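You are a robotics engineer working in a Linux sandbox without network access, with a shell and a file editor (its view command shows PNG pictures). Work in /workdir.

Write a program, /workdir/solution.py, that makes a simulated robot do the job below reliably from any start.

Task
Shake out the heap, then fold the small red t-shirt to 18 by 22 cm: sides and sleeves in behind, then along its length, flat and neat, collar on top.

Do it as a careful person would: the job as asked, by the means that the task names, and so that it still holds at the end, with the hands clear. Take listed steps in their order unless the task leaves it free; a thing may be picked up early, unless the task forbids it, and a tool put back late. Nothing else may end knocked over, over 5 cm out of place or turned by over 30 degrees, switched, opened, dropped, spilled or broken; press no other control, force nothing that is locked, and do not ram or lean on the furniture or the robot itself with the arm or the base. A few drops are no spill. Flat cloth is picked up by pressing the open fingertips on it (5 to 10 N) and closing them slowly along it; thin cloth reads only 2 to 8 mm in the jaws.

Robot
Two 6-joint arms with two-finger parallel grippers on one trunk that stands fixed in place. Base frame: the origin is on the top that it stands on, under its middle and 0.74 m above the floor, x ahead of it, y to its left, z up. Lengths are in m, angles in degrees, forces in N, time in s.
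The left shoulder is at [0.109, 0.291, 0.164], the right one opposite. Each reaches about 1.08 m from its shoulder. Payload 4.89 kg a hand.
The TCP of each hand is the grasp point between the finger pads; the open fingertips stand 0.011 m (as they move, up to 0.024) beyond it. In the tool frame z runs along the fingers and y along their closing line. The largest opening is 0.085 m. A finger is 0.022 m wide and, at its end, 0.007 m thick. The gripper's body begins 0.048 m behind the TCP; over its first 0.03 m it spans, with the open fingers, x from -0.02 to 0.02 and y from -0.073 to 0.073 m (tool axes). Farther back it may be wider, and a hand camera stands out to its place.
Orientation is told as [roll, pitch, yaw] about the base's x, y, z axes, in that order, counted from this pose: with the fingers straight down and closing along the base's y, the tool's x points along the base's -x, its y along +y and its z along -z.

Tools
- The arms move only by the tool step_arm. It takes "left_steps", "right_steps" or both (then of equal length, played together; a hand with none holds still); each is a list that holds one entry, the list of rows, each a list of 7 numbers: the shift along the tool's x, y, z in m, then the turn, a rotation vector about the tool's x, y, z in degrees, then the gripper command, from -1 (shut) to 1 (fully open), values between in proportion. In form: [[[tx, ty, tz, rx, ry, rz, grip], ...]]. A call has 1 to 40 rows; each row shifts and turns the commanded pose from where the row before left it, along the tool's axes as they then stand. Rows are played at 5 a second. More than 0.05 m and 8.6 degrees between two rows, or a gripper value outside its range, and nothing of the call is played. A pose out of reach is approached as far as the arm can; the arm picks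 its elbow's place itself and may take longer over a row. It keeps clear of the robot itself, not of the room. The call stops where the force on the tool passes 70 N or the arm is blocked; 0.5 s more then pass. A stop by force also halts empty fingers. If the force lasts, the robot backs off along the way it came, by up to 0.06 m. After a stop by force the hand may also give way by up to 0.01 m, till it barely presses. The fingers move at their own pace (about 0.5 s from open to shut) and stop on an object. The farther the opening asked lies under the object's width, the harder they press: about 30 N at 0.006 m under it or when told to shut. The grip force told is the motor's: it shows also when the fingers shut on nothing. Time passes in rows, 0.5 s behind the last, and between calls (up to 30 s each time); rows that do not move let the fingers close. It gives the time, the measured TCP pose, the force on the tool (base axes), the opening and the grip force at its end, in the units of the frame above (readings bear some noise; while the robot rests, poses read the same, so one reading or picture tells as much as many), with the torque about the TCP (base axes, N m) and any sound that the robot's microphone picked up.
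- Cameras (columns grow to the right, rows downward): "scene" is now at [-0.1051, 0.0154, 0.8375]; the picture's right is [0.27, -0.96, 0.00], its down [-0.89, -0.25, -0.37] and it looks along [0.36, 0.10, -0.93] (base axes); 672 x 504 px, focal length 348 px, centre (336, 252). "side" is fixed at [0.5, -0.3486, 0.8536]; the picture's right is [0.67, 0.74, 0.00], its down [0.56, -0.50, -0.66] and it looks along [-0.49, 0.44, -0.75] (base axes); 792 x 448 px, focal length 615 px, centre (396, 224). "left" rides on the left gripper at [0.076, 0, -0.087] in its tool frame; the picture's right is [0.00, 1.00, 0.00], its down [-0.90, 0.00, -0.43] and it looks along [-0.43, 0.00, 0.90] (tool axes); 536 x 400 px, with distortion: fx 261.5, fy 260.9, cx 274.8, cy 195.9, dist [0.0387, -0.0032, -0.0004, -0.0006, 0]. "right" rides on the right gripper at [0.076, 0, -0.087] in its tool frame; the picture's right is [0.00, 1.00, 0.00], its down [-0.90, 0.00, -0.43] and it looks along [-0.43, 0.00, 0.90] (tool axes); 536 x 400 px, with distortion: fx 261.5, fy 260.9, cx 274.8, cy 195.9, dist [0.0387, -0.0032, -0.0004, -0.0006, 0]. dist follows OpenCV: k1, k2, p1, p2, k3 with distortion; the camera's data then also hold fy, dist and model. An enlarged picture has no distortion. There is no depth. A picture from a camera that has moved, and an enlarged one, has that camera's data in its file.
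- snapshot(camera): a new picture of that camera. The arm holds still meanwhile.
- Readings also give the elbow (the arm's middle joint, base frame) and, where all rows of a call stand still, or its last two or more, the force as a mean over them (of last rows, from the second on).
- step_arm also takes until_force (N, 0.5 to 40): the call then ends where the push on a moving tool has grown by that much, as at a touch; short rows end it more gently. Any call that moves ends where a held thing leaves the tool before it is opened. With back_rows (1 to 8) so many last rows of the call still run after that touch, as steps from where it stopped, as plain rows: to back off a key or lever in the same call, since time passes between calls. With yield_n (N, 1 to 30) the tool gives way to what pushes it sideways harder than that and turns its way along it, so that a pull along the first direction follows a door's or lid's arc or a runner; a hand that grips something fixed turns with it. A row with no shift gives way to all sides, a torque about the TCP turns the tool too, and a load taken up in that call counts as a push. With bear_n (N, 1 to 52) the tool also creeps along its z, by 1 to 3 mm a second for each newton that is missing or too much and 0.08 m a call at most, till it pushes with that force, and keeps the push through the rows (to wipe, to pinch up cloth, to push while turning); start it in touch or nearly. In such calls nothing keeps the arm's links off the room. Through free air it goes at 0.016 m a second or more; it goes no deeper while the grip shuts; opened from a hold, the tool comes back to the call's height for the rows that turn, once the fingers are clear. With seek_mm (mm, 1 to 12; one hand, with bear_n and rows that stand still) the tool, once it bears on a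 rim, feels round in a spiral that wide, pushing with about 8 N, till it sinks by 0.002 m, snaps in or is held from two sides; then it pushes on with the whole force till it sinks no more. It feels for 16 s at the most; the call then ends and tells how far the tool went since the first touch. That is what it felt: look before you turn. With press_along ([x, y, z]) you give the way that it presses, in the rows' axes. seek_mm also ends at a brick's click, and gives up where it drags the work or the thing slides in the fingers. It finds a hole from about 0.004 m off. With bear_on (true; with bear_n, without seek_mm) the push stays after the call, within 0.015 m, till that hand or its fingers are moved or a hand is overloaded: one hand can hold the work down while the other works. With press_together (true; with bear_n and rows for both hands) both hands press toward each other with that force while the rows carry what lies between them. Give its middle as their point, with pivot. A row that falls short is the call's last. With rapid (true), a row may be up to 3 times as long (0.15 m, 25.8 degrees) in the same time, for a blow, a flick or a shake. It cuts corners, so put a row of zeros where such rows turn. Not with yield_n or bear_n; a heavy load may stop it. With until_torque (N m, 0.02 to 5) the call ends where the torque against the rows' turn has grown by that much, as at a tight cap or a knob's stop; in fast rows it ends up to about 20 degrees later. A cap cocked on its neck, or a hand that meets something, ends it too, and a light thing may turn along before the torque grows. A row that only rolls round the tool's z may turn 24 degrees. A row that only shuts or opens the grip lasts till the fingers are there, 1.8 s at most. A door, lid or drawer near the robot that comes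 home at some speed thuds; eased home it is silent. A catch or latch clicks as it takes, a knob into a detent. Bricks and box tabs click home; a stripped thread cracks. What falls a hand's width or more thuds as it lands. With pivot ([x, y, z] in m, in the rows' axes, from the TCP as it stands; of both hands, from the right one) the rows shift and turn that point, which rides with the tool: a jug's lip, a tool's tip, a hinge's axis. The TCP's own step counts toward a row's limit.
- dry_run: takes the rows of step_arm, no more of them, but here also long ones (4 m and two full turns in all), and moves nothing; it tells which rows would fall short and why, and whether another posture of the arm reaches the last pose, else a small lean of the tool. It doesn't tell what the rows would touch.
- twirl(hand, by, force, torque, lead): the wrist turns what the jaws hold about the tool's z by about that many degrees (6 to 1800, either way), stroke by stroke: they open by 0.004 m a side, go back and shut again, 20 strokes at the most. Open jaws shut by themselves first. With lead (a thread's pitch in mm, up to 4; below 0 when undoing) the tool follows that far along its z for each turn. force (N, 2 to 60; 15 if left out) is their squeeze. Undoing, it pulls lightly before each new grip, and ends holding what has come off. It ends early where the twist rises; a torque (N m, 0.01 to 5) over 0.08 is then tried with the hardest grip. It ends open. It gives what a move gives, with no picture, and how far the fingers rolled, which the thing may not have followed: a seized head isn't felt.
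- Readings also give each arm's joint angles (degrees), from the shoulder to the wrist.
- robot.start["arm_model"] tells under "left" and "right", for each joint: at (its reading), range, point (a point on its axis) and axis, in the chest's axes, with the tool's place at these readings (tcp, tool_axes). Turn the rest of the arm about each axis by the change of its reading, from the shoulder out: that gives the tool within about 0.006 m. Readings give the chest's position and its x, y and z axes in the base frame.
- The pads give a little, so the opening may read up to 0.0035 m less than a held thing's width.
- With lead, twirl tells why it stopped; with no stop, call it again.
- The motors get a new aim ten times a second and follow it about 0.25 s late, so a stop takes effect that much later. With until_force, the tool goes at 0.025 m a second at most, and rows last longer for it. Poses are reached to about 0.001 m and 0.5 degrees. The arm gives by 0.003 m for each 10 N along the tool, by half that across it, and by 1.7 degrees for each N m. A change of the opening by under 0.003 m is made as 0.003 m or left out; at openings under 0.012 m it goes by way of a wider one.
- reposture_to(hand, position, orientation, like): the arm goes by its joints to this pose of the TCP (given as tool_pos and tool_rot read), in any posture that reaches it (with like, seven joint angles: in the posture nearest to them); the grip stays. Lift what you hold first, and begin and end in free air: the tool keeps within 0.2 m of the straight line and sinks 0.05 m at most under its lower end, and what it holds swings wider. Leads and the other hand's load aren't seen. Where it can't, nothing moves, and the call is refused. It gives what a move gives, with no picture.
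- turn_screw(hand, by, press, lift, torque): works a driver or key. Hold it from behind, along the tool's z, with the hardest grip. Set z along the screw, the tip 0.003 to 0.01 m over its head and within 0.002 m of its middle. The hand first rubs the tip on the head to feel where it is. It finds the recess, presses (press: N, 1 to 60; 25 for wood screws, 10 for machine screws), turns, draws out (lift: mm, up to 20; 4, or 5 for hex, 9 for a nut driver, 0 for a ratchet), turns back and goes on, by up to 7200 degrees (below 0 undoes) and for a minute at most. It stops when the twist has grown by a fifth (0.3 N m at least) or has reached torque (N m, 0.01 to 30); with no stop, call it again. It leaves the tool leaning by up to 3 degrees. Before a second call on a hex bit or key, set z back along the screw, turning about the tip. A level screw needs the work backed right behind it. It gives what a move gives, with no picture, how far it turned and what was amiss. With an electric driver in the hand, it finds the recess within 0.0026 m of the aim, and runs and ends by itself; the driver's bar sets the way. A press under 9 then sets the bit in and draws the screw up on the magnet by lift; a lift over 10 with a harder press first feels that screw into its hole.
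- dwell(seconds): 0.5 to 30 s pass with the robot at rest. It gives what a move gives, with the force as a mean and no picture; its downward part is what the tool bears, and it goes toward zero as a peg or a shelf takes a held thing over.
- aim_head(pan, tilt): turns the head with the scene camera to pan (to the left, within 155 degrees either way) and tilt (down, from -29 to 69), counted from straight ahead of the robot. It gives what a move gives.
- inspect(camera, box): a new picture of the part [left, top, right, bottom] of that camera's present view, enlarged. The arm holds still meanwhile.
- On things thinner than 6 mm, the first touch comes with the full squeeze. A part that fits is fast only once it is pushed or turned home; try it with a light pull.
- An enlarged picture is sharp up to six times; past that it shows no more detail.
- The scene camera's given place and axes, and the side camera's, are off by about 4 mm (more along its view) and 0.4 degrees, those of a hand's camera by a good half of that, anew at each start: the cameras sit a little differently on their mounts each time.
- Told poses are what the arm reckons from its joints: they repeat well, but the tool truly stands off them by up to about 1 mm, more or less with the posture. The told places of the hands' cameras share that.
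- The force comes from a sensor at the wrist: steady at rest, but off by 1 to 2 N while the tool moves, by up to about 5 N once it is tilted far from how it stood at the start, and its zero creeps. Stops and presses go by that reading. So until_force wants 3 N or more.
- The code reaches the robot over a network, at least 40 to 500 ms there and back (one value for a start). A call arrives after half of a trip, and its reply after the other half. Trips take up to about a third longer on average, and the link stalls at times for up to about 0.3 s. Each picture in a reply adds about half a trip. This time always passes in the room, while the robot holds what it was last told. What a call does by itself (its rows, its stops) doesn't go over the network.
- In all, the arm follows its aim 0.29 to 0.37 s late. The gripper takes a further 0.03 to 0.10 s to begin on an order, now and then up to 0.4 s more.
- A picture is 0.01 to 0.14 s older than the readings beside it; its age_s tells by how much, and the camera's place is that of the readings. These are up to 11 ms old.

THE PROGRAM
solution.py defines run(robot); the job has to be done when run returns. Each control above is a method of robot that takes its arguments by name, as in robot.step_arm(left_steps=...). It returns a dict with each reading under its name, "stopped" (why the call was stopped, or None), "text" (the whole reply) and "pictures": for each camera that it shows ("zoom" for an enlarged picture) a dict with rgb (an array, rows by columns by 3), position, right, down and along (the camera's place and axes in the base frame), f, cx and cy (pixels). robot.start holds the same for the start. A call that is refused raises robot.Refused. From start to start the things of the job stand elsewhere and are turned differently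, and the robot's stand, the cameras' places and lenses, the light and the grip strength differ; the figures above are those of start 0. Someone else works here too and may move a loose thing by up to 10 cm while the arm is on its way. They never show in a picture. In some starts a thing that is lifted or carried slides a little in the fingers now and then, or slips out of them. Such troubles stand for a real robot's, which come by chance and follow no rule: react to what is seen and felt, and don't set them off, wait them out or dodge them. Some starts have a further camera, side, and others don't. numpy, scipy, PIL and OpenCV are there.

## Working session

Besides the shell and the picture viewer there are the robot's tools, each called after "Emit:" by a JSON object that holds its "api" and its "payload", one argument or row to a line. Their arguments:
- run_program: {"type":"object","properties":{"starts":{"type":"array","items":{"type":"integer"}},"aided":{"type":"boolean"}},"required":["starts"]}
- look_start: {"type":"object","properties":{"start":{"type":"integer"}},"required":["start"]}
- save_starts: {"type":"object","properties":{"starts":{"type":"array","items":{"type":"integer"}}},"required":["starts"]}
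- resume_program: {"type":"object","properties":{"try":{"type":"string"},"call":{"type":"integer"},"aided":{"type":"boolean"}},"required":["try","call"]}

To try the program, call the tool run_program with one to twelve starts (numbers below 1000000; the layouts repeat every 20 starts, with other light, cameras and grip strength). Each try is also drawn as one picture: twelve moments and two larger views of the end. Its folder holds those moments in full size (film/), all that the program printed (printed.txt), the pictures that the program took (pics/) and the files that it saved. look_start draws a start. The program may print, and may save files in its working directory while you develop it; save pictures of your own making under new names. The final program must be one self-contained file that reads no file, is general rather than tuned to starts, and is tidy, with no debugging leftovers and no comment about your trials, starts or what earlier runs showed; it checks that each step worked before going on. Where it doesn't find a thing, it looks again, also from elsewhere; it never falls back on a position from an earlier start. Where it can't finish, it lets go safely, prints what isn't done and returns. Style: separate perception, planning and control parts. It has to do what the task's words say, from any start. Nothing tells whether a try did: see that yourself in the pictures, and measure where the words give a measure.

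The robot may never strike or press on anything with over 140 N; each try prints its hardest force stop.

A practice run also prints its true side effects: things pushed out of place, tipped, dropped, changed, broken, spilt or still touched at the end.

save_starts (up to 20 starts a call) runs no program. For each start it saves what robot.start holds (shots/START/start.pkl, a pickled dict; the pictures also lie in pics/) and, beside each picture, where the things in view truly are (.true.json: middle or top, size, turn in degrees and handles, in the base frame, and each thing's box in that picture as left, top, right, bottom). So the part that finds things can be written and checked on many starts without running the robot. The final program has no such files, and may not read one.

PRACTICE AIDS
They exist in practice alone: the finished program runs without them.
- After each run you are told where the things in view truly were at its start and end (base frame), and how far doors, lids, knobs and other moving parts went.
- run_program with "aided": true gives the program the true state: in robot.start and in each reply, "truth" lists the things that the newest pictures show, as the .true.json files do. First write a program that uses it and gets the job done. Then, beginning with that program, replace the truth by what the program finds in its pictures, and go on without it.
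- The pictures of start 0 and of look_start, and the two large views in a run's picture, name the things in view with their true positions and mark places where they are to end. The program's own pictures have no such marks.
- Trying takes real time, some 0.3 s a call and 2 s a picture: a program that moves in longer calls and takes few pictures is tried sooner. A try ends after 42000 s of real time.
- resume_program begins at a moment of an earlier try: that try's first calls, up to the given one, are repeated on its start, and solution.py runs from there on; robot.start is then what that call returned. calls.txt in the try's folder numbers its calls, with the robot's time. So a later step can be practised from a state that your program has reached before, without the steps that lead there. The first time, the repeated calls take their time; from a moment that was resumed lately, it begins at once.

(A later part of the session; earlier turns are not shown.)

View /workdir/dev/v.jpg

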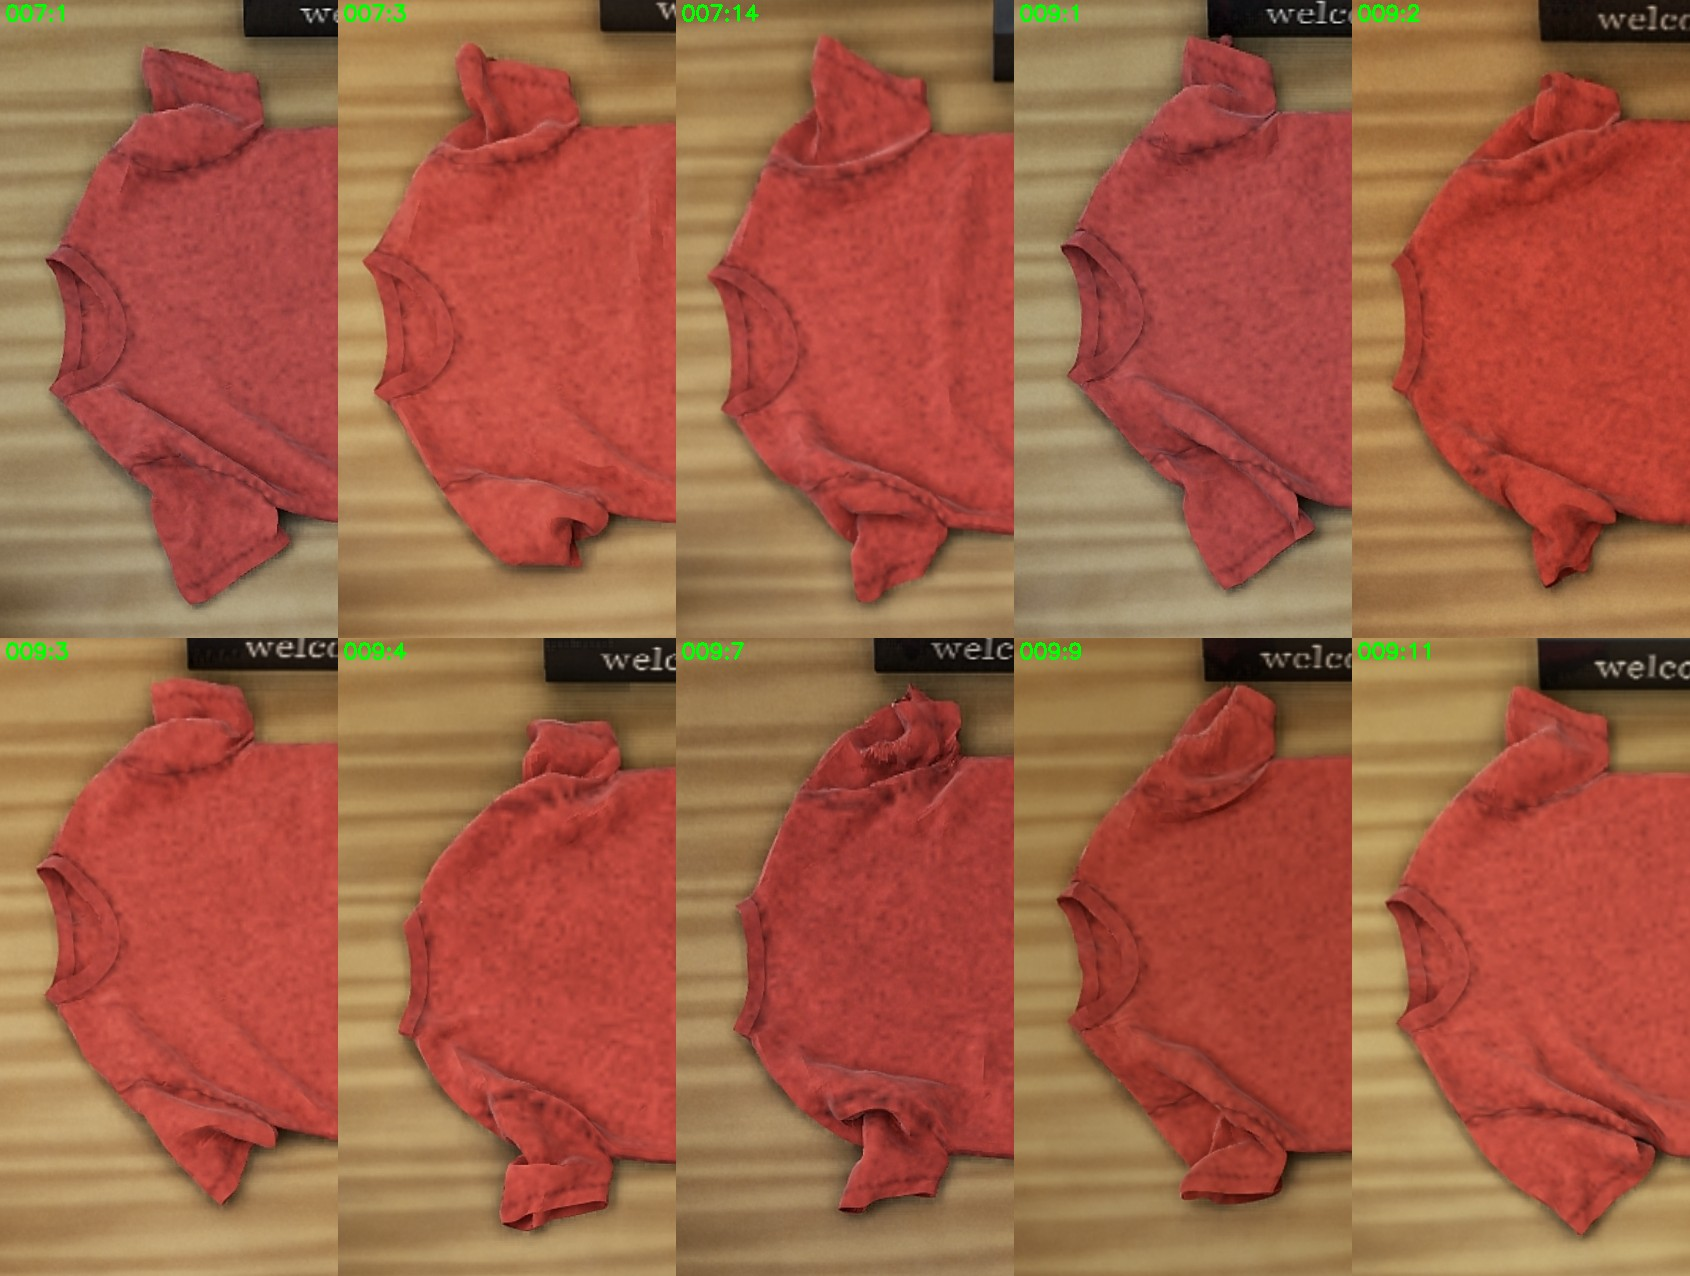

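```bash
cd /workdir; ls; ls dev src runs | head -150; cat src/p0.py src/p1.py
```

```text
__pycache__
dev
pics
runs
shots
solution.py
src
start0
dev:
S.py
base.py
build.sh
common.py
dbg.py
e1.py
e2.py
e3.py
e4.py
e5.py
e6.py
e7.py
ids.py
kin.py
mock0.py
mock1.py
quiet.py
sheet.py
starts0.jpg
starts1.jpg
starts2.jpg
starts3.jpg
t_dry.py
t_fit.py
t_lay.py
t_neck.py
t_room.py
tap.py
tops.py
util.py
v.jpg

runs:
002_start1
003_start2
004_start1
004_start3
004_start4
004_start7
005_start0
006_start1
006_start10
006_start11
006_start12
006_start15
006_start17
006_start2
006_start3
006_start4
006_start5
006_start7
006_start9
007_start0
007_start1
007_start12
007_start13
007_start14
007_start2
007_start3
007_start4
007_start5
007_start6
007_start7
007_start9
008_start1
008_start10
008_start14
008_start19
009_start0
009_start1
009_start10
009_start11
009_start2
009_start3
009_start4
009_start5
009_start6
009_start7
009_start8
009_start9

src:
p0.py
p1.py
p2a.py
p2b.py
p3.py
"""Shake out a heaped red t-shirt and fold it to 18 by 22 cm with two arms.

Perception turns pictures into top views of the table and reads the shirt's
outline in them. Planning chooses grips and hand paths that keep clear of the
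robot and the room. Control plays them and checks the readings. The job puts
the steps in order and looks at the result of each before it goes on.

A hand's state is (x, y, z, roll, pitch, yaw) in m and rad: the point between
its shut fingertips and its orientation. Both hands make an array (2, 6), left
first, and a path is an array (rows, 2, 6).
"""
import itertools
import math
from collections import namedtuple

import cv2
import numpy as np
from scipy.ndimage import gaussian_filter1d, map_coordinates
from scipy.spatial import cKDTree
from scipy.spatial.transform import Rotation

FOLDED_WIDTH, FOLDED_LENGTH = 0.18, 0.22
HANDS = ("left", "right")
UP = np.array([0.0, 0.0, 1.0])


class Setback(Exception):
    """A step did not work as planned."""


def unit(vector):
    return vector / np.maximum(np.linalg.norm(vector, axis=-1, keepdims=True), 1e-9)


def across(direction):
    """The level direction a quarter turn to the left of the given one."""
    return np.array([-direction[1], direction[0]])


def heading(direction):
    return math.atan2(direction[1], direction[0])


def wrap(angle):
    return (angle + math.pi) % (2 * math.pi) - math.pi


# --------------------------------------------------------------------------
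# Perception
# --------------------------------------------------------------------------

def project(picture, points):
    """Pixel columns and rows of base-frame points; far outside if not ahead of the camera."""
    ray = np.asarray(points, float) - picture["position"]
    depth = ray @ picture["along"]
    ahead = depth > 0.02
    depth = np.where(ahead, depth, 1.0)
    x, y = ray @ picture["right"] / depth, ray @ picture["down"] / depth
    if "dist" in picture:
        k1, k2, p1, p2, k3 = picture["dist"]
        r2 = np.minimum(x * x + y * y, 2.5)
        scale = 1 + r2 * (k1 + r2 * (k2 + r2 * k3))
        x, y = (x * scale + 2 * p1 * x * y + p2 * (r2 + 2 * x * x),
                y * scale + 2 * p2 * x * y + p1 * (r2 + 2 * y * y))
    pixels = np.stack([picture["cx"] + picture["f"] * x,
                       picture["cy"] + picture.get("fy", picture["f"]) * y], -1)
    return np.where(ahead[..., None], pixels, -1e4)


def is_red(rgb):
    r, g, b = np.moveaxis(cv2.GaussianBlur(rgb, (0, 0), 0.8).astype(np.float32), -1, 0)
    return (r > 35) & (g < 0.56 * r) & (g - b < 0.27 * (r - b))


def disc(radius):
    return cv2.getStructuringElement(cv2.MORPH_ELLIPSE, (2 * radius + 1, 2 * radius + 1))


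def largest_part(mask):
    count, labels, stats, _ = cv2.connectedComponentsWithStats(mask.astype(np.uint8))
    if count < 2:
        return np.zeros(mask.shape, bool)
    return labels == 1 + np.argmax(stats[1:, cv2.CC_STAT_AREA])


class Grid:
    """Square cells on a plane, by default the table top; rows run along its first axis."""

    def __init__(self, low, high, cell, origin=(0, 0, 0.004), axes=((1, 0, 0), (0, 1, 0))):
        self.low, self.cell = np.array(low, float), cell
        first, second = (np.arange(a, b, cell) for a, b in zip(low, high))
        self.places = np.stack(np.meshgrid(first, second, indexing="ij"), -1)
        self.points = np.asarray(origin, float) + self.places @ np.asarray(axes, float)

    def draw(self, picture, image=None):
        """The picture (or an image of the same size) as it falls on the plane."""
        pixels = project(picture, self.points).astype(np.float32) - 0.5
        image = picture["rgb"] if image is None else image
        return cv2.remap(np.ascontiguousarray(image), pixels, None, cv2.INTER_LINEAR)

    def seen(self, picture, hidden=None):
        free = np.ones(picture["rgb"].shape[:2], bool) if hidden is None else ~hidden
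        return self.draw(picture, free.astype(np.uint8) * 255) > 250

    def sample(self, image, places):
        index = np.moveaxis((np.asarray(places) - self.low) / self.cell, -1, 0)
        return map_coordinates(image, index, order=1, mode="nearest")


def robot_shadow(picture, capsules):
    """Mask of the picture's pixels that the robot itself covers."""
    mask = np.zeros(picture["rgb"].shape[:2], np.uint8)
    for start, end, radius in capsules:
        centres = np.linspace(start, end, 24)
        depths = (centres - picture["position"]) @ picture["along"]
        for pixel, depth in zip(project(picture, centres), depths):
            if depth > 0.1:
                size = picture["f"] * (1.25 * radius + 0.008) / depth
                cv2.circle(mask, (int(pixel[0]), int(pixel[1])), int(size), 1, -1)
    return mask.astype(bool)


class Room:
    """The table's far and right edges, where walls are taken to stand, and the things on it."""

    THING_HEIGHT = 0.10

    def __init__(self, picture, capsules):
        self.grid = grid = Grid((-0.3, -0.8), (1.0, 0.8), 0.004, origin=(0, 0, 0))
        rgb = grid.draw(picture)
        seen = grid.seen(picture, robot_shadow(picture, capsules))
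        x, y = np.moveaxis(grid.places, -1, 0)
        red = is_red(rgb)
        colour = cv2.GaussianBlur(rgb.astype(np.float32), (0, 0), 1.0)
        light = colour.sum(-1) + 1
        warmth = (colour[..., 0] - colour[..., 2]) / light
        bare = seen & ~red & (np.abs(x - 0.3) < 0.2) & (np.abs(y) < 0.25)
        wood = seen & (warmth > 0.68 * np.median(warmth[bare])) & (light > 100)
        wood = largest_part(cv2.morphologyEx(wood.astype(np.uint8), cv2.MORPH_OPEN, disc(2)))
        if wood.sum() * grid.cell ** 2 < 0.15:
            raise Setback("the table is not in view")
        ahead, beside = wood & (np.abs(y - 0.1) < 0.3), wood & (x < 0.05)
        self.far = np.percentile(np.where(ahead, x, -1).max(0)[ahead.any(0)], 75)
        self.right = min(np.percentile(np.where(beside, y, 1).min(1)[beside.any(1)], 15), -0.51)
        near_cloth = cv2.dilate(red.astype(np.uint8), disc(8)).astype(bool)
        dark = (light < 0.66 * np.median(light[bare])) & seen & ~near_cloth
        dark &= (x > 0.22) & (x < self.far - 0.012) & (y > self.right + 0.012) & (y < 0.42)
        dark = cv2.morphologyEx(dark.astype(np.uint8), cv2.MORPH_OPEN, disc(2))
        self.things = cv2.morphologyEx(dark, cv2.MORPH_CLOSE, disc(7))
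        self.distance = grid.cell * (cv2.distanceTransform(1 - self.things, cv2.DIST_L2, 5).clip(0, 200)
                                     - cv2.distanceTransform(self.things, cv2.DIST_L2, 5))

    def thing_gap(self, points):
        """Distance from base-frame points to the nearest thing on the table."""
        aside = self.grid.sample(self.distance, points[..., :2])
        return np.maximum(aside, points[..., 2] - self.THING_HEIGHT)


class Frame:
    """Places on the table told as (along, to the left) from an origin."""

    def __init__(self, origin, along):
        self.origin, self.along, self.left = origin, along, across(along)

    def place(self, along, left):
        return self.origin + along * self.along + left * self.left

    def measure(self, places):
        return (places - self.origin) @ self.along, (places - self.origin) @ self.left


def evenly_spaced(line, step):
    walked = np.r_[0, np.cumsum(np.linalg.norm(np.diff(line, axis=0), axis=1))]
    return np.stack([np.interp(np.arange(0, walked[-1], step), walked, column) for column in line.T], -1)


Corner = namedtuple("Corner", "place outward")


class Outline:
    """The cloth's outline on a plane: a ring of evenly spaced points, the cloth on its left."""

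    STEP = 0.002

    def __init__(self, grid, mask):
        mask = cv2.morphologyEx(mask.astype(np.uint8), cv2.MORPH_CLOSE, disc(2))
        mask = largest_part(cv2.morphologyEx(mask, cv2.MORPH_OPEN, disc(1)))
        if mask.sum() * grid.cell ** 2 < 0.004:
            raise Setback("the shirt is not in view")
        contours, _ = cv2.findContours(mask.astype(np.uint8), cv2.RETR_EXTERNAL, cv2.CHAIN_APPROX_NONE)
        self.grid = grid
        self.mask = cv2.drawContours(np.zeros(mask.shape, np.uint8), contours, 0, 1, -1).astype(bool)
        self.inside = grid.places[self.mask]
        self.area = len(self.inside) * grid.cell ** 2
        self.centre = self.inside.mean(0)
        ring = gaussian_filter1d(grid.low + grid.cell * contours[0][:, 0, ::-1], 1.5, axis=0, mode="wrap")
        if np.sum(ring[:, 0] * np.roll(ring[:, 1], -1) - ring[:, 1] * np.roll(ring[:, 0], -1)) < 0:
            ring = ring[::-1]
        self.ring = evenly_spaced(np.vstack([ring, ring[:1]]), self.STEP)

    def corners(self, reach=0.022, least_turn=math.radians(40)):
        """The places where the outline turns outward sharply."""
        span = int(reach / self.STEP)
        before = unit(self.ring - np.roll(self.ring, span, 0))
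        after = unit(np.roll(self.ring, -span, 0) - self.ring)
        turn = np.arctan2(before[:, 0] * after[:, 1] - before[:, 1] * after[:, 0], (before * after).sum(1))
        peak = np.max([np.roll(turn, k) for k in range(-span, span + 1)], 0)
        return [Corner(self.ring[i], unit(before[i] - after[i]))
                for i in np.flatnonzero((turn == peak) & (turn > least_turn))]

    def edge(self, frame, way, at):
        """How far the cloth reaches from a frame's origin in one way, on the line through a place."""
        on_line = np.abs((self.ring - at) @ across(way)) < 0.006
        if not on_line.any():
            raise Setback("the shirt's edge is not where it should be")
        reach = (self.ring[on_line] - frame.origin) @ way
        return reach[reach > reach.max() - 0.012].mean()

    def match(self, shape, along):
        """The frame, turned about this way, in which a shape best follows the ring, and the misfit left."""
        model = evenly_spaced(np.array(shape), self.STEP) @ [1, 1j]
        ring, tree = self.ring @ [1, 1j], cKDTree(self.ring)
        pieces = ring[(np.arange(0, len(ring), 2)[:, None] + np.arange(len(model))) % len(ring)]
        for narrowed in (40, 40, 10, 10) + (1,) * 12:
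            turns = np.exp(1j * np.angle(pieces @ (model - model.mean()).conj()))
            origins = pieces.mean(1) - turns * model.mean()
            placed = origins[:, None] + turns[:, None] * model
            misfits = np.sqrt(np.mean(np.abs(placed - pieces) ** 2, 1))
            misfits += np.abs(turns - complex(*along)) > 0.8
            best = np.argsort(misfits)[:narrowed]
            pieces = ring[tree.query(np.stack([placed[best].real, placed[best].imag], -1))[1]]
        origin, turn = origins[best[0]], turns[best[0]]
        return Frame(np.array([origin.real, origin.imag]), np.array([turn.real, turn.imag])), misfits[best[0]]


HEM_SHAPE = [(0.18, 0.154), (0, 0.154), (0, -0.154), (0.18, -0.154)]
NECK_SHAPE = [(-0.036, -0.125), (0, -0.055), (-0.011, -0.03), (-0.013, 0),
              (-0.011, 0.03), (0, 0.055), (-0.036, 0.125)]


def shirt_on_table(picture, room):
    grid = Grid((0.0, room.right), (room.far + 0.02, 0.52), 0.0015)
    return Outline(grid, grid.draw(picture, is_red(picture["rgb"]).astype(np.uint8) * 255) > 127)


def front_seam(picture, neck):
    """How clearly the deep, dark seam of the front's collar shows below a neck."""
    grid = Grid((-0.11, -0.09), (0.0, 0.09), 0.001, origin=np.r_[neck.origin, 0.004],
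                axes=(np.r_[neck.along, 0], np.r_[neck.left, 0]))
    light = np.log(grid.draw(picture)[..., 0].astype(np.float32) + 1)
    dark = (cv2.GaussianBlur(light, (0, 0), 4) - cv2.GaussianBlur(light, (0, 0), 1)).clip(-0.05, 0.05)
    across_neck = np.linspace(-0.8, 0.8, 50)
    arcs = [np.column_stack([-0.008 - depth * (1 - across_neck ** 2) ** 0.75 + skew * across_neck,
                             middle + half * across_neck])
            for depth, half, middle, skew in itertools.product(
                np.arange(0.044, 0.072, 0.002), (0.057, 0.06, 0.063, 0.066),
                np.arange(-0.009, 0.01, 0.003), (-0.004, 0, 0.004))]
    return grid.sample(dark, np.array(arcs)).mean(1).max()


def shirt_in_air(picture, state):
    """The outline of the cloth hanging between the hands, as (distance to the left, height)."""
    middle = state[:, :2].mean(0)
    leftward = unit(state[0, :2] - state[1, :2])
    grid = Grid((-0.35, 0.0), (0.35, state[:, 2].mean() + 0.02), 0.0015,
                origin=np.r_[middle, 0], axes=(np.r_[leftward, 0], UP))
    return Outline(grid, grid.draw(picture, is_red(picture["rgb"]).astype(np.uint8) * 255) > 127)


def cloth_shift(outline, pictures, places):
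    """How far the cloth around some places lies from an outline in close pictures, and how well it fits there."""
    half, search, cell = 0.045, 0.03, 0.001
    score, weight = 0.0, 1.0
    for picture, place in zip(pictures, places):
        close = Grid(place - half, place + half - cell / 2, cell)
        wide = Grid(place - half - search, place + half + search - cell / 2, cell)
        seen = close.seen(picture, picture["rgb"].max(-1) < 45)
        red = close.draw(picture, is_red(picture["rgb"]).astype(np.uint8) * 255) > 127
        expected = outline.grid.sample(outline.mask.astype(np.float32), wide.places)
        score = score + cv2.matchTemplate(2 * expected - 1, ((2 * red - 1) * seen).astype(np.float32), cv2.TM_CCORR)
        weight += seen.sum()
    shifts = search - cell * np.stack(np.indices(score.shape), -1)
    score = score / weight - 20 * (shifts ** 2).sum(-1)
    best = np.unravel_index(score.argmax(), score.shape)
    return shifts[best], score[best]
```

```bash
cd /workdir; cat src/p2a.py src/p2b.py
```

```text
# --------------------------------------------------------------------------
# Planning: the arms' shape and clear paths
# --------------------------------------------------------------------------

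SHOULDERS = np.array([[0.06, 0.42, 0.164], [0.06, -0.42, 0.164]])
UPPER_ARM, FOREARM, WRIST_OFFSET, WRIST_LINK, HAND_LENGTH = 0.425, 0.392, 0.134, 0.1, 0.242
FINGERTIP = 0.0247
TOOL_DOWN = np.diag([-1.0, 1.0, -1.0])
LINKS = ("base", "shoulder", "upper arm", "elbow", "forearm", "wrist 1", "wrist 2",
         "hand", "camera", "jaws", "fingers")
RADII = np.array([0.06, 0.06, 0.05, 0.058, 0.04, 0.04, 0.04, 0.04, 0.022, 0.025, 0.013])
BERTHS = np.array([0.02, 0.02, 0.022, 0.05, 0.015, 0.02, 0.012, 0.012, 0.004, 0.004, 0.004])
ELBOW_BULGE = 0.07
MAST = (np.array([[0.0, 0.0, 0.0], [0.0, 0.0, 0.08], [0.0, 0.0, 0.08]]),
        np.array([[0.0, 0.0, 0.06], [0.06, 0.0, 0.08], [-0.13, 0.0, 0.85]]),
        np.array([0.055, 0.032, 0.035]))


def tool_axes(states):
    """Rotation matrices of the tool for hand states of any leading shape."""
    turns = Rotation.from_euler("xyz", states.reshape(-1, 6)[:, 3:]).as_matrix()
    return (turns @ TOOL_DOWN).reshape(states.shape[:-1] + (3, 3))


def arm_shapes(states):
    """Link capsules (starts, ends) and joint slack for states shaped (..., 2, 6), elbows up."""
    side = np.array([1.0, -1.0])
    axes = tool_axes(states)
    x, y, z = axes[..., 0], axes[..., 1], axes[..., 2]
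    tcp = states[..., :3] - FINGERTIP * z
    wrist = tcp - HAND_LENGTH * z
    away = wrist - SHOULDERS
    radius = np.hypot(away[..., 0], away[..., 1])
    swing = (np.arctan2(away[..., 1], away[..., 0])
             + side * np.arcsin(np.minimum(WRIST_OFFSET / radius, 0.99)))
    forward = np.stack([np.cos(swing), np.sin(swing), np.zeros_like(swing)], -1)
    rightward = np.cross(forward, UP)
    inward = side[:, None] * rightward
    link = np.cross(rightward, z)
    bend = np.linalg.norm(link, axis=-1)
    link = unit(link)
    knuckle = wrist - WRIST_LINK * link
    out, rise = ((knuckle - SHOULDERS) * forward).sum(-1), knuckle[..., 2] - SHOULDERS[:, 2]
    reach = np.hypot(out, rise)
    cosine = (UPPER_ARM ** 2 + reach ** 2 - FOREARM ** 2) / (2 * UPPER_ARM * reach)
    lift = (np.arctan2(out, rise) - np.arccos(np.clip(cosine, -1, 1)))[..., None]
    elbow = SHOULDERS + UPPER_ARM * (np.sin(lift) * forward + np.cos(lift) * UP)
    fore = knuckle - 0.127 * inward
    roll = states[..., 5] - swing
    roll = roll + wrap(np.arctan2(-(y * link).sum(-1), -(x * link).sum(-1)) - roll)
    shoulder = np.broadcast_to(SHOULDERS, elbow.shape)
    ends = [(shoulder - 0.16 * UP, shoulder + 0.02 * UP),
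            (shoulder + 0.038 * inward, shoulder + 0.158 * inward),
            (shoulder + 0.138 * inward, elbow + 0.138 * inward),
            (elbow + 0.007 * inward, elbow + 0.147 * inward),
            (elbow + 0.007 * inward, fore),
            (fore - 0.02 * inward, fore + 0.12 * inward),
            (knuckle - 0.01 * link, knuckle + 0.11 * link),
            (wrist - 0.02 * z, tcp - 0.09 * z),
            (tcp + 0.03 * x - 0.11 * z, tcp + 0.076 * x - 0.095 * z),
            (tcp - 0.04 * y - 0.06 * z, tcp + 0.04 * y - 0.06 * z),
            (tcp - 0.06 * z, tcp + 0.01 * z)]
    slack = np.stack([radius - 0.2, reach - 0.15, 0.785 - reach, 0.2 * (bend - 0.5),
                      0.1 * (2.85 - np.abs(roll))], -1)
    return np.stack([a for a, _ in ends], -2), np.stack([b for _, b in ends], -2), slack


def robot_capsules(states):
    starts, ends, _ = arm_shapes(states)
    return [capsule for arm in (0, 1) for capsule in zip(starts[arm], ends[arm], RADII)]


def capsule_gaps(first, second):
    """Gaps between each capsule of one set (starts, ends, radii) and each of another."""
    p, q = first[0][..., :, None, :], second[0][..., None, :, :]
    d, e = first[1][..., :, None, :] - p, second[1][..., None, :, :] - q
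    r = p - q
    dd, ee, de, dr, er = (np.einsum("...i,...i", u, v) for u, v in ((d, d), (e, e), (d, e), (d, r), (e, r)))
    s = np.clip((de * er - dr * ee) / np.maximum(dd * ee - de * de, 1e-12), 0, 1)
    t = np.clip((de * s + er) / ee, 0, 1)
    s = np.clip((de * t - dr) / dd, 0, 1)
    between = r + d * s[..., None] - e * t[..., None]
    return np.sqrt(np.einsum("...i,...i", between, between)) - first[2][:, None] - second[2]


def clearances(states, room):
    """For states shaped (n, 2, 6), every spare distance (n, m); all are positive in a safe pose."""
    starts, ends, slack = arm_shapes(states)

    def links(first, last=None, arm=slice(None)):
        part = slice(LINKS.index(first), last and LINKS.index(last) + 1)
        return starts[:, arm, part], ends[:, arm, part], RADII[part]

    tips = np.stack([starts, ends], -1)[:, :, 1:]
    bulge = np.where(np.array(LINKS) == "elbow", ELBOW_BULGE, RADII + 0.008)[1:, None]
    low_starts, low_ends, low_radii = links("hand")
    low = np.stack([low_starts, low_ends], 2)
    parts = [slack,
             capsule_gaps(links("base", "upper arm"), links("wrist 1")).min(-2) - 0.05,
             capsule_gaps(links("upper arm"), MAST).min(-1) - 0.025,
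             (capsule_gaps(links("shoulder", arm=0), links("shoulder", arm=1)) - BERTHS[1:]).min(-1) - BERTHS[1:],
             room.far - 0.008 - tips[..., 0, :] - bulge,
             tips[..., 1, :] - bulge - room.right - 0.004,
             room.thing_gap(low) - low_radii - 0.004,
             low[..., :-1, 2] - low_radii[:-1] - 0.012]
    return np.concatenate([part.reshape(len(states), -1) for part in parts], 1)


def relax(path, give, room):
    """Bend a path smoothly, each figure by about its give (0: fixed), till the arms are clear."""
    count = len(path)
    give = np.broadcast_to(give, path.shape).reshape(count, 12)
    loose = np.flatnonzero(give.ravel() > 0)
    scale = give.max(0)
    columns = np.flatnonzero(scale > 0)
    steps = np.diff(np.eye(count), axis=0)
    smooth = np.kron(12 * steps.T @ steps, np.diag(1 / np.where(scale > 0, scale, 1) ** 2))
    spring = smooth[np.ix_(loose, loose)] + np.diag(1 / give.ravel()[loose] ** 2)
    nudges = 1e-3 * np.eye(12)[columns].reshape(-1, 1, 2, 6)
    # A tight pose that the arms are in already only has to be left.
    given = np.minimum(clearances(path[:1], room) - 0.004, 0) * (not give[0].any())
    wanted = 0.004 + given * np.clip(1.2 - np.arange(count) / 5, 0, 1)[:, None]
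    change = np.zeros(path.size)
    for pull_back in [0.15] * 8 + [0.0] * 16:
        bent = path + change.reshape(path.shape)
        lack = np.minimum(clearances(bent, room) - wanted, 0)
        if lack.min() > -0.004:
            return bent
        tight = np.flatnonzero(lack.min(1) < 0)
        nudged = clearances((bent[tight] + nudges).reshape(-1, 2, 6), room).reshape(len(columns), len(tight), -1)
        slopes = (nudged - wanted[tight] - lack[tight]) * (lack[tight] < 0) / 1e-3
        stiffness, push = np.zeros((path.size, path.size)), np.zeros(path.size)
        for k, row in enumerate(tight):
            at = 12 * row + columns
            stiffness[np.ix_(at, at)] = slopes[:, k] @ slopes[:, k].T / 0.001 ** 2
            push[at] = -slopes[:, k] @ lack[row] / 0.001 ** 2
        step = np.linalg.solve(stiffness[np.ix_(loose, loose)] + spring,
                               push[loose] - pull_back * spring @ change[loose])
        change[loose] += step / max(1.0, 2 * np.abs(step / give.ravel()[loose]).max())
    raise Setback("no clear path for the arms")


def join(waypoints, step, turn=0.12):
    """A path through waypoints whose rows shift and turn no more than asked."""
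    path = [waypoints[0]]
    for start, end in zip(waypoints, waypoints[1:]):
        change = end - start
        angles = Rotation.from_matrix(tool_axes(start).transpose(0, 2, 1) @ tool_axes(end)).magnitude()
        angles = np.maximum(angles, np.abs(change[:, 5]))
        rows = max((np.linalg.norm(change[:, :3], axis=1) + FINGERTIP * angles).max() / step, angles.max() / turn, 1)
        path.extend(np.linspace(start, end, math.ceil(rows - 1e-6) + 1)[1:])


# --------------------------------------------------------------------------
# Planning: grips and moves with the cloth
# --------------------------------------------------------------------------

Grip = namedtuple("Grip", "place closing")

PARK = np.array([[0.45, 0.41, 0.22], [0.45, -0.30, 0.22]])
HANG = np.array([0.40, 0.05, 0.52])
HOVER = 0.09
LEAN = np.array([0.0, 0.0, 0.0, 0.4, 0.4, 0.06])
ROAM = np.array([0.06, 0.06, 0.03, 0.4, 0.4, 0.3])


def raised(state, height):
    return state + np.r_[0, 0, height, 0, 0, 0]


def bar_angle(state):
    """How far the line from the right hand to the left is turned from the base's y."""
    return wrap(heading(state[0, :2] - state[1, :2]) - math.pi / 2)


def hand_span(state):
    return np.linalg.norm(state[0, :2] - state[1, :2])


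def bar_pose(state, middle, angle):
    """Upright hands as far apart as now and turned along with the line between them."""
    half = hand_span(state) / 2 * np.array([-math.sin(angle), math.cos(angle), 0])
    pose = np.zeros((2, 6))
    pose[:, :3] = middle + half, middle - half
    pose[:, 5] = state[:, 5] + angle - bar_angle(state)
    return pose


def bar_path(state, stations, step):
    """A path of both hands through stations (x, y, z, angle), keeping their span."""
    marks = [np.r_[state[:, :3].mean(0), bar_angle(state)]]
    for station in stations:
        change = station - marks[-1]
        rows = max((np.linalg.norm(change[:3]) + abs(change[3]) * hand_span(state) / 2) / step,
                   abs(change[3]) / 0.11, 1)
        marks.extend(np.linspace(marks[-1], station, math.ceil(rows) + 1)[1:])
    path = np.array([bar_pose(state, mark[:3], mark[3]) for mark in marks])
    fading = np.clip(1 - np.arange(len(path)) / 6, 0, 1)[:, None, None]
    return path + fading * (state - path[0])


def held_from_start(path, give):
    give = np.broadcast_to(give, path.shape).copy()
    give[0] = 0
    return give


def travel_path(state, goal, room, back_off=0.0):
    """A clear path for empty hands, which first back off along their fingers."""
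    backed = state.copy()
    backed[:, :3] -= back_off * tool_axes(state)[:, :, 2]
    first = join([state, backed], 0.02) if back_off else state[None]
    path = np.concatenate([first, join([backed, raised(goal, 0.03), goal], 0.04)[1:]])
    give = held_from_start(path, ROAM)
    give[:len(first), :, :3] = 0
    give[-1] = 0
    return relax(path, give, room)


def park_pose(state, room):
    pose = np.column_stack([PARK, np.zeros((2, 2)), state[:, 5].clip(-1.6, 1.6)])
    return relax(pose[None], ROAM, room)[0]


def drawn_in(grip, inward, room):
    """The grip moved onto the cloth as far as the jaws need to clear the wall and the things."""
    for shift in np.arange(0, 0.03, 0.002):
        jaw = np.r_[grip.place + (shift - 0.04) * inward, 0.08]
        if room.thing_gap(jaw[None])[0] > 0.034 and jaw[0] < room.far - 0.046:
            break
    return Grip(grip.place + shift * inward, grip.closing)


def plan_pinch(grips, carry, room):
    """Choose hands and turns for two grips. Gives the hover, the pinch and the carrying path.

    carry maps the pinching pose to the path that follows it.
    """
    options = []
    for pair, flips in itertools.product((grips, grips[::-1]), itertools.product((0, math.pi), repeat=2)):
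        pinch = np.array([[*grip.place, 0, 0, 0, wrap(grip.closing - math.pi / 2 + flip)]
                          for grip, flip in zip(pair, flips)])
        if abs(bar_angle(pinch)) > 2.1:
            continue
        wish = np.concatenate([[raised(pinch, HOVER), raised(pinch, HOVER / 2)], carry(pinch)])
        give = np.broadcast_to(LEAN, wish.shape).copy()
        give[2, :, 3:] = 0, 0.15, 0.05
        try:
            path = relax(wish, give, room)
        except Setback:
            continue
        bends = ((path - wish) ** 2).sum((1, 2))
        if np.abs(path[2, :, 4]).max() < 0.55 and np.abs(path - wish)[:, :, 5].max() < 0.25:
            options.append((2 * bends[2] + bends.mean() + 0.01 * np.abs(path[:, :, 5]).mean(), path))
    if not options:
        raise Setback("the hands cannot reach the places to pinch")
    path = min(options, key=lambda option: option[0])[1]
    return path[0], path[2], path[3:]


def lift_path(pinch):
    start = np.r_[pinch[:, :2].mean(0), 0.05, bar_angle(pinch)]
    return bar_path(pinch, [start, np.r_[HANG, 0]], 0.04)


def stretch_path(state, span):
    half = (span - hand_span(state)) / 2 * np.r_[unit(state[0, :3] - state[1, :3]), 0, 0, 0]
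    return join([state, state + [half, -half]], 0.005)


def shake_path(state, slack):
    """Quick strokes up and down, with the cloth just short of taut."""
    eased = stretch_path(state, hand_span(state) - slack)[-1]
    return np.array([raised(eased, 0.05 * way) for way in (0, 1, 1, -1, -1, 1, 1, -1, -1, 0)])


def tipped(pose, way, angle):
    """The hands leaning over toward a way, their fingertips staying in place."""
    turn = Rotation.from_rotvec(angle * np.r_[across(way), 0]) * Rotation.from_euler("xyz", pose[:, 3:])
    return np.column_stack([pose[:, :3], pose[:, 3:] + wrap(turn.as_euler("xyz") - pose[:, 3:])])


def lay_wish(state, start, end, angle, length, tilt=0.0):
    """Let the cloth's lowest edge touch the table at the start, then draw it out to the hands' end."""
    way = unit(end - start)
    slack = max(length - np.linalg.norm(end - start) / 1.08, 0)
    stations = [np.r_[start - 0.01 * way, length + 0.04, angle], np.r_[end - 0.03 * way, slack + 0.03, angle],
                np.r_[end, 0.012 + slack / 4, angle]]
    path = bar_path(state, np.array(stations), 0.035)
    shares = np.clip(1 + (np.arange(len(path)) - len(path) + 1) / 8, 0, 1)
    return np.array([tipped(pose, way, tilt * share) for pose, share in zip(path, shares)])


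def lay_path(wish, room):
    give = held_from_start(wish, LEAN)
    give[1:, :, :2] = 0.004
    return relax(wish, give, room)


def fold_path(pinch, line, inward, gathered, tilt, end_height, arch=0.85):
    """Arcs that carry both grips over a fold line, the hands tipping to point back at it.

    The pinch has gathered some cloth, so the flap is that much shorter than the way to the line.
    """
    reach = (line - pinch[:, :2]) @ inward
    flap = reach - gathered
    path = []
    for share in np.linspace(0, 1, math.ceil(max(math.pi * reach.max() / 0.03, 10)) + 1):
        pose = pinch.copy()
        pose[:, :2] += (gathered * min(1, 4 * share) + flap * (1 - math.cos(math.pi * share)))[:, None] * inward
        pose[:, 2] = arch * flap * math.sin(math.pi * share) + end_height * min(1, 4 * share)
        path.append(tipped(pose, inward, tilt * share))
```

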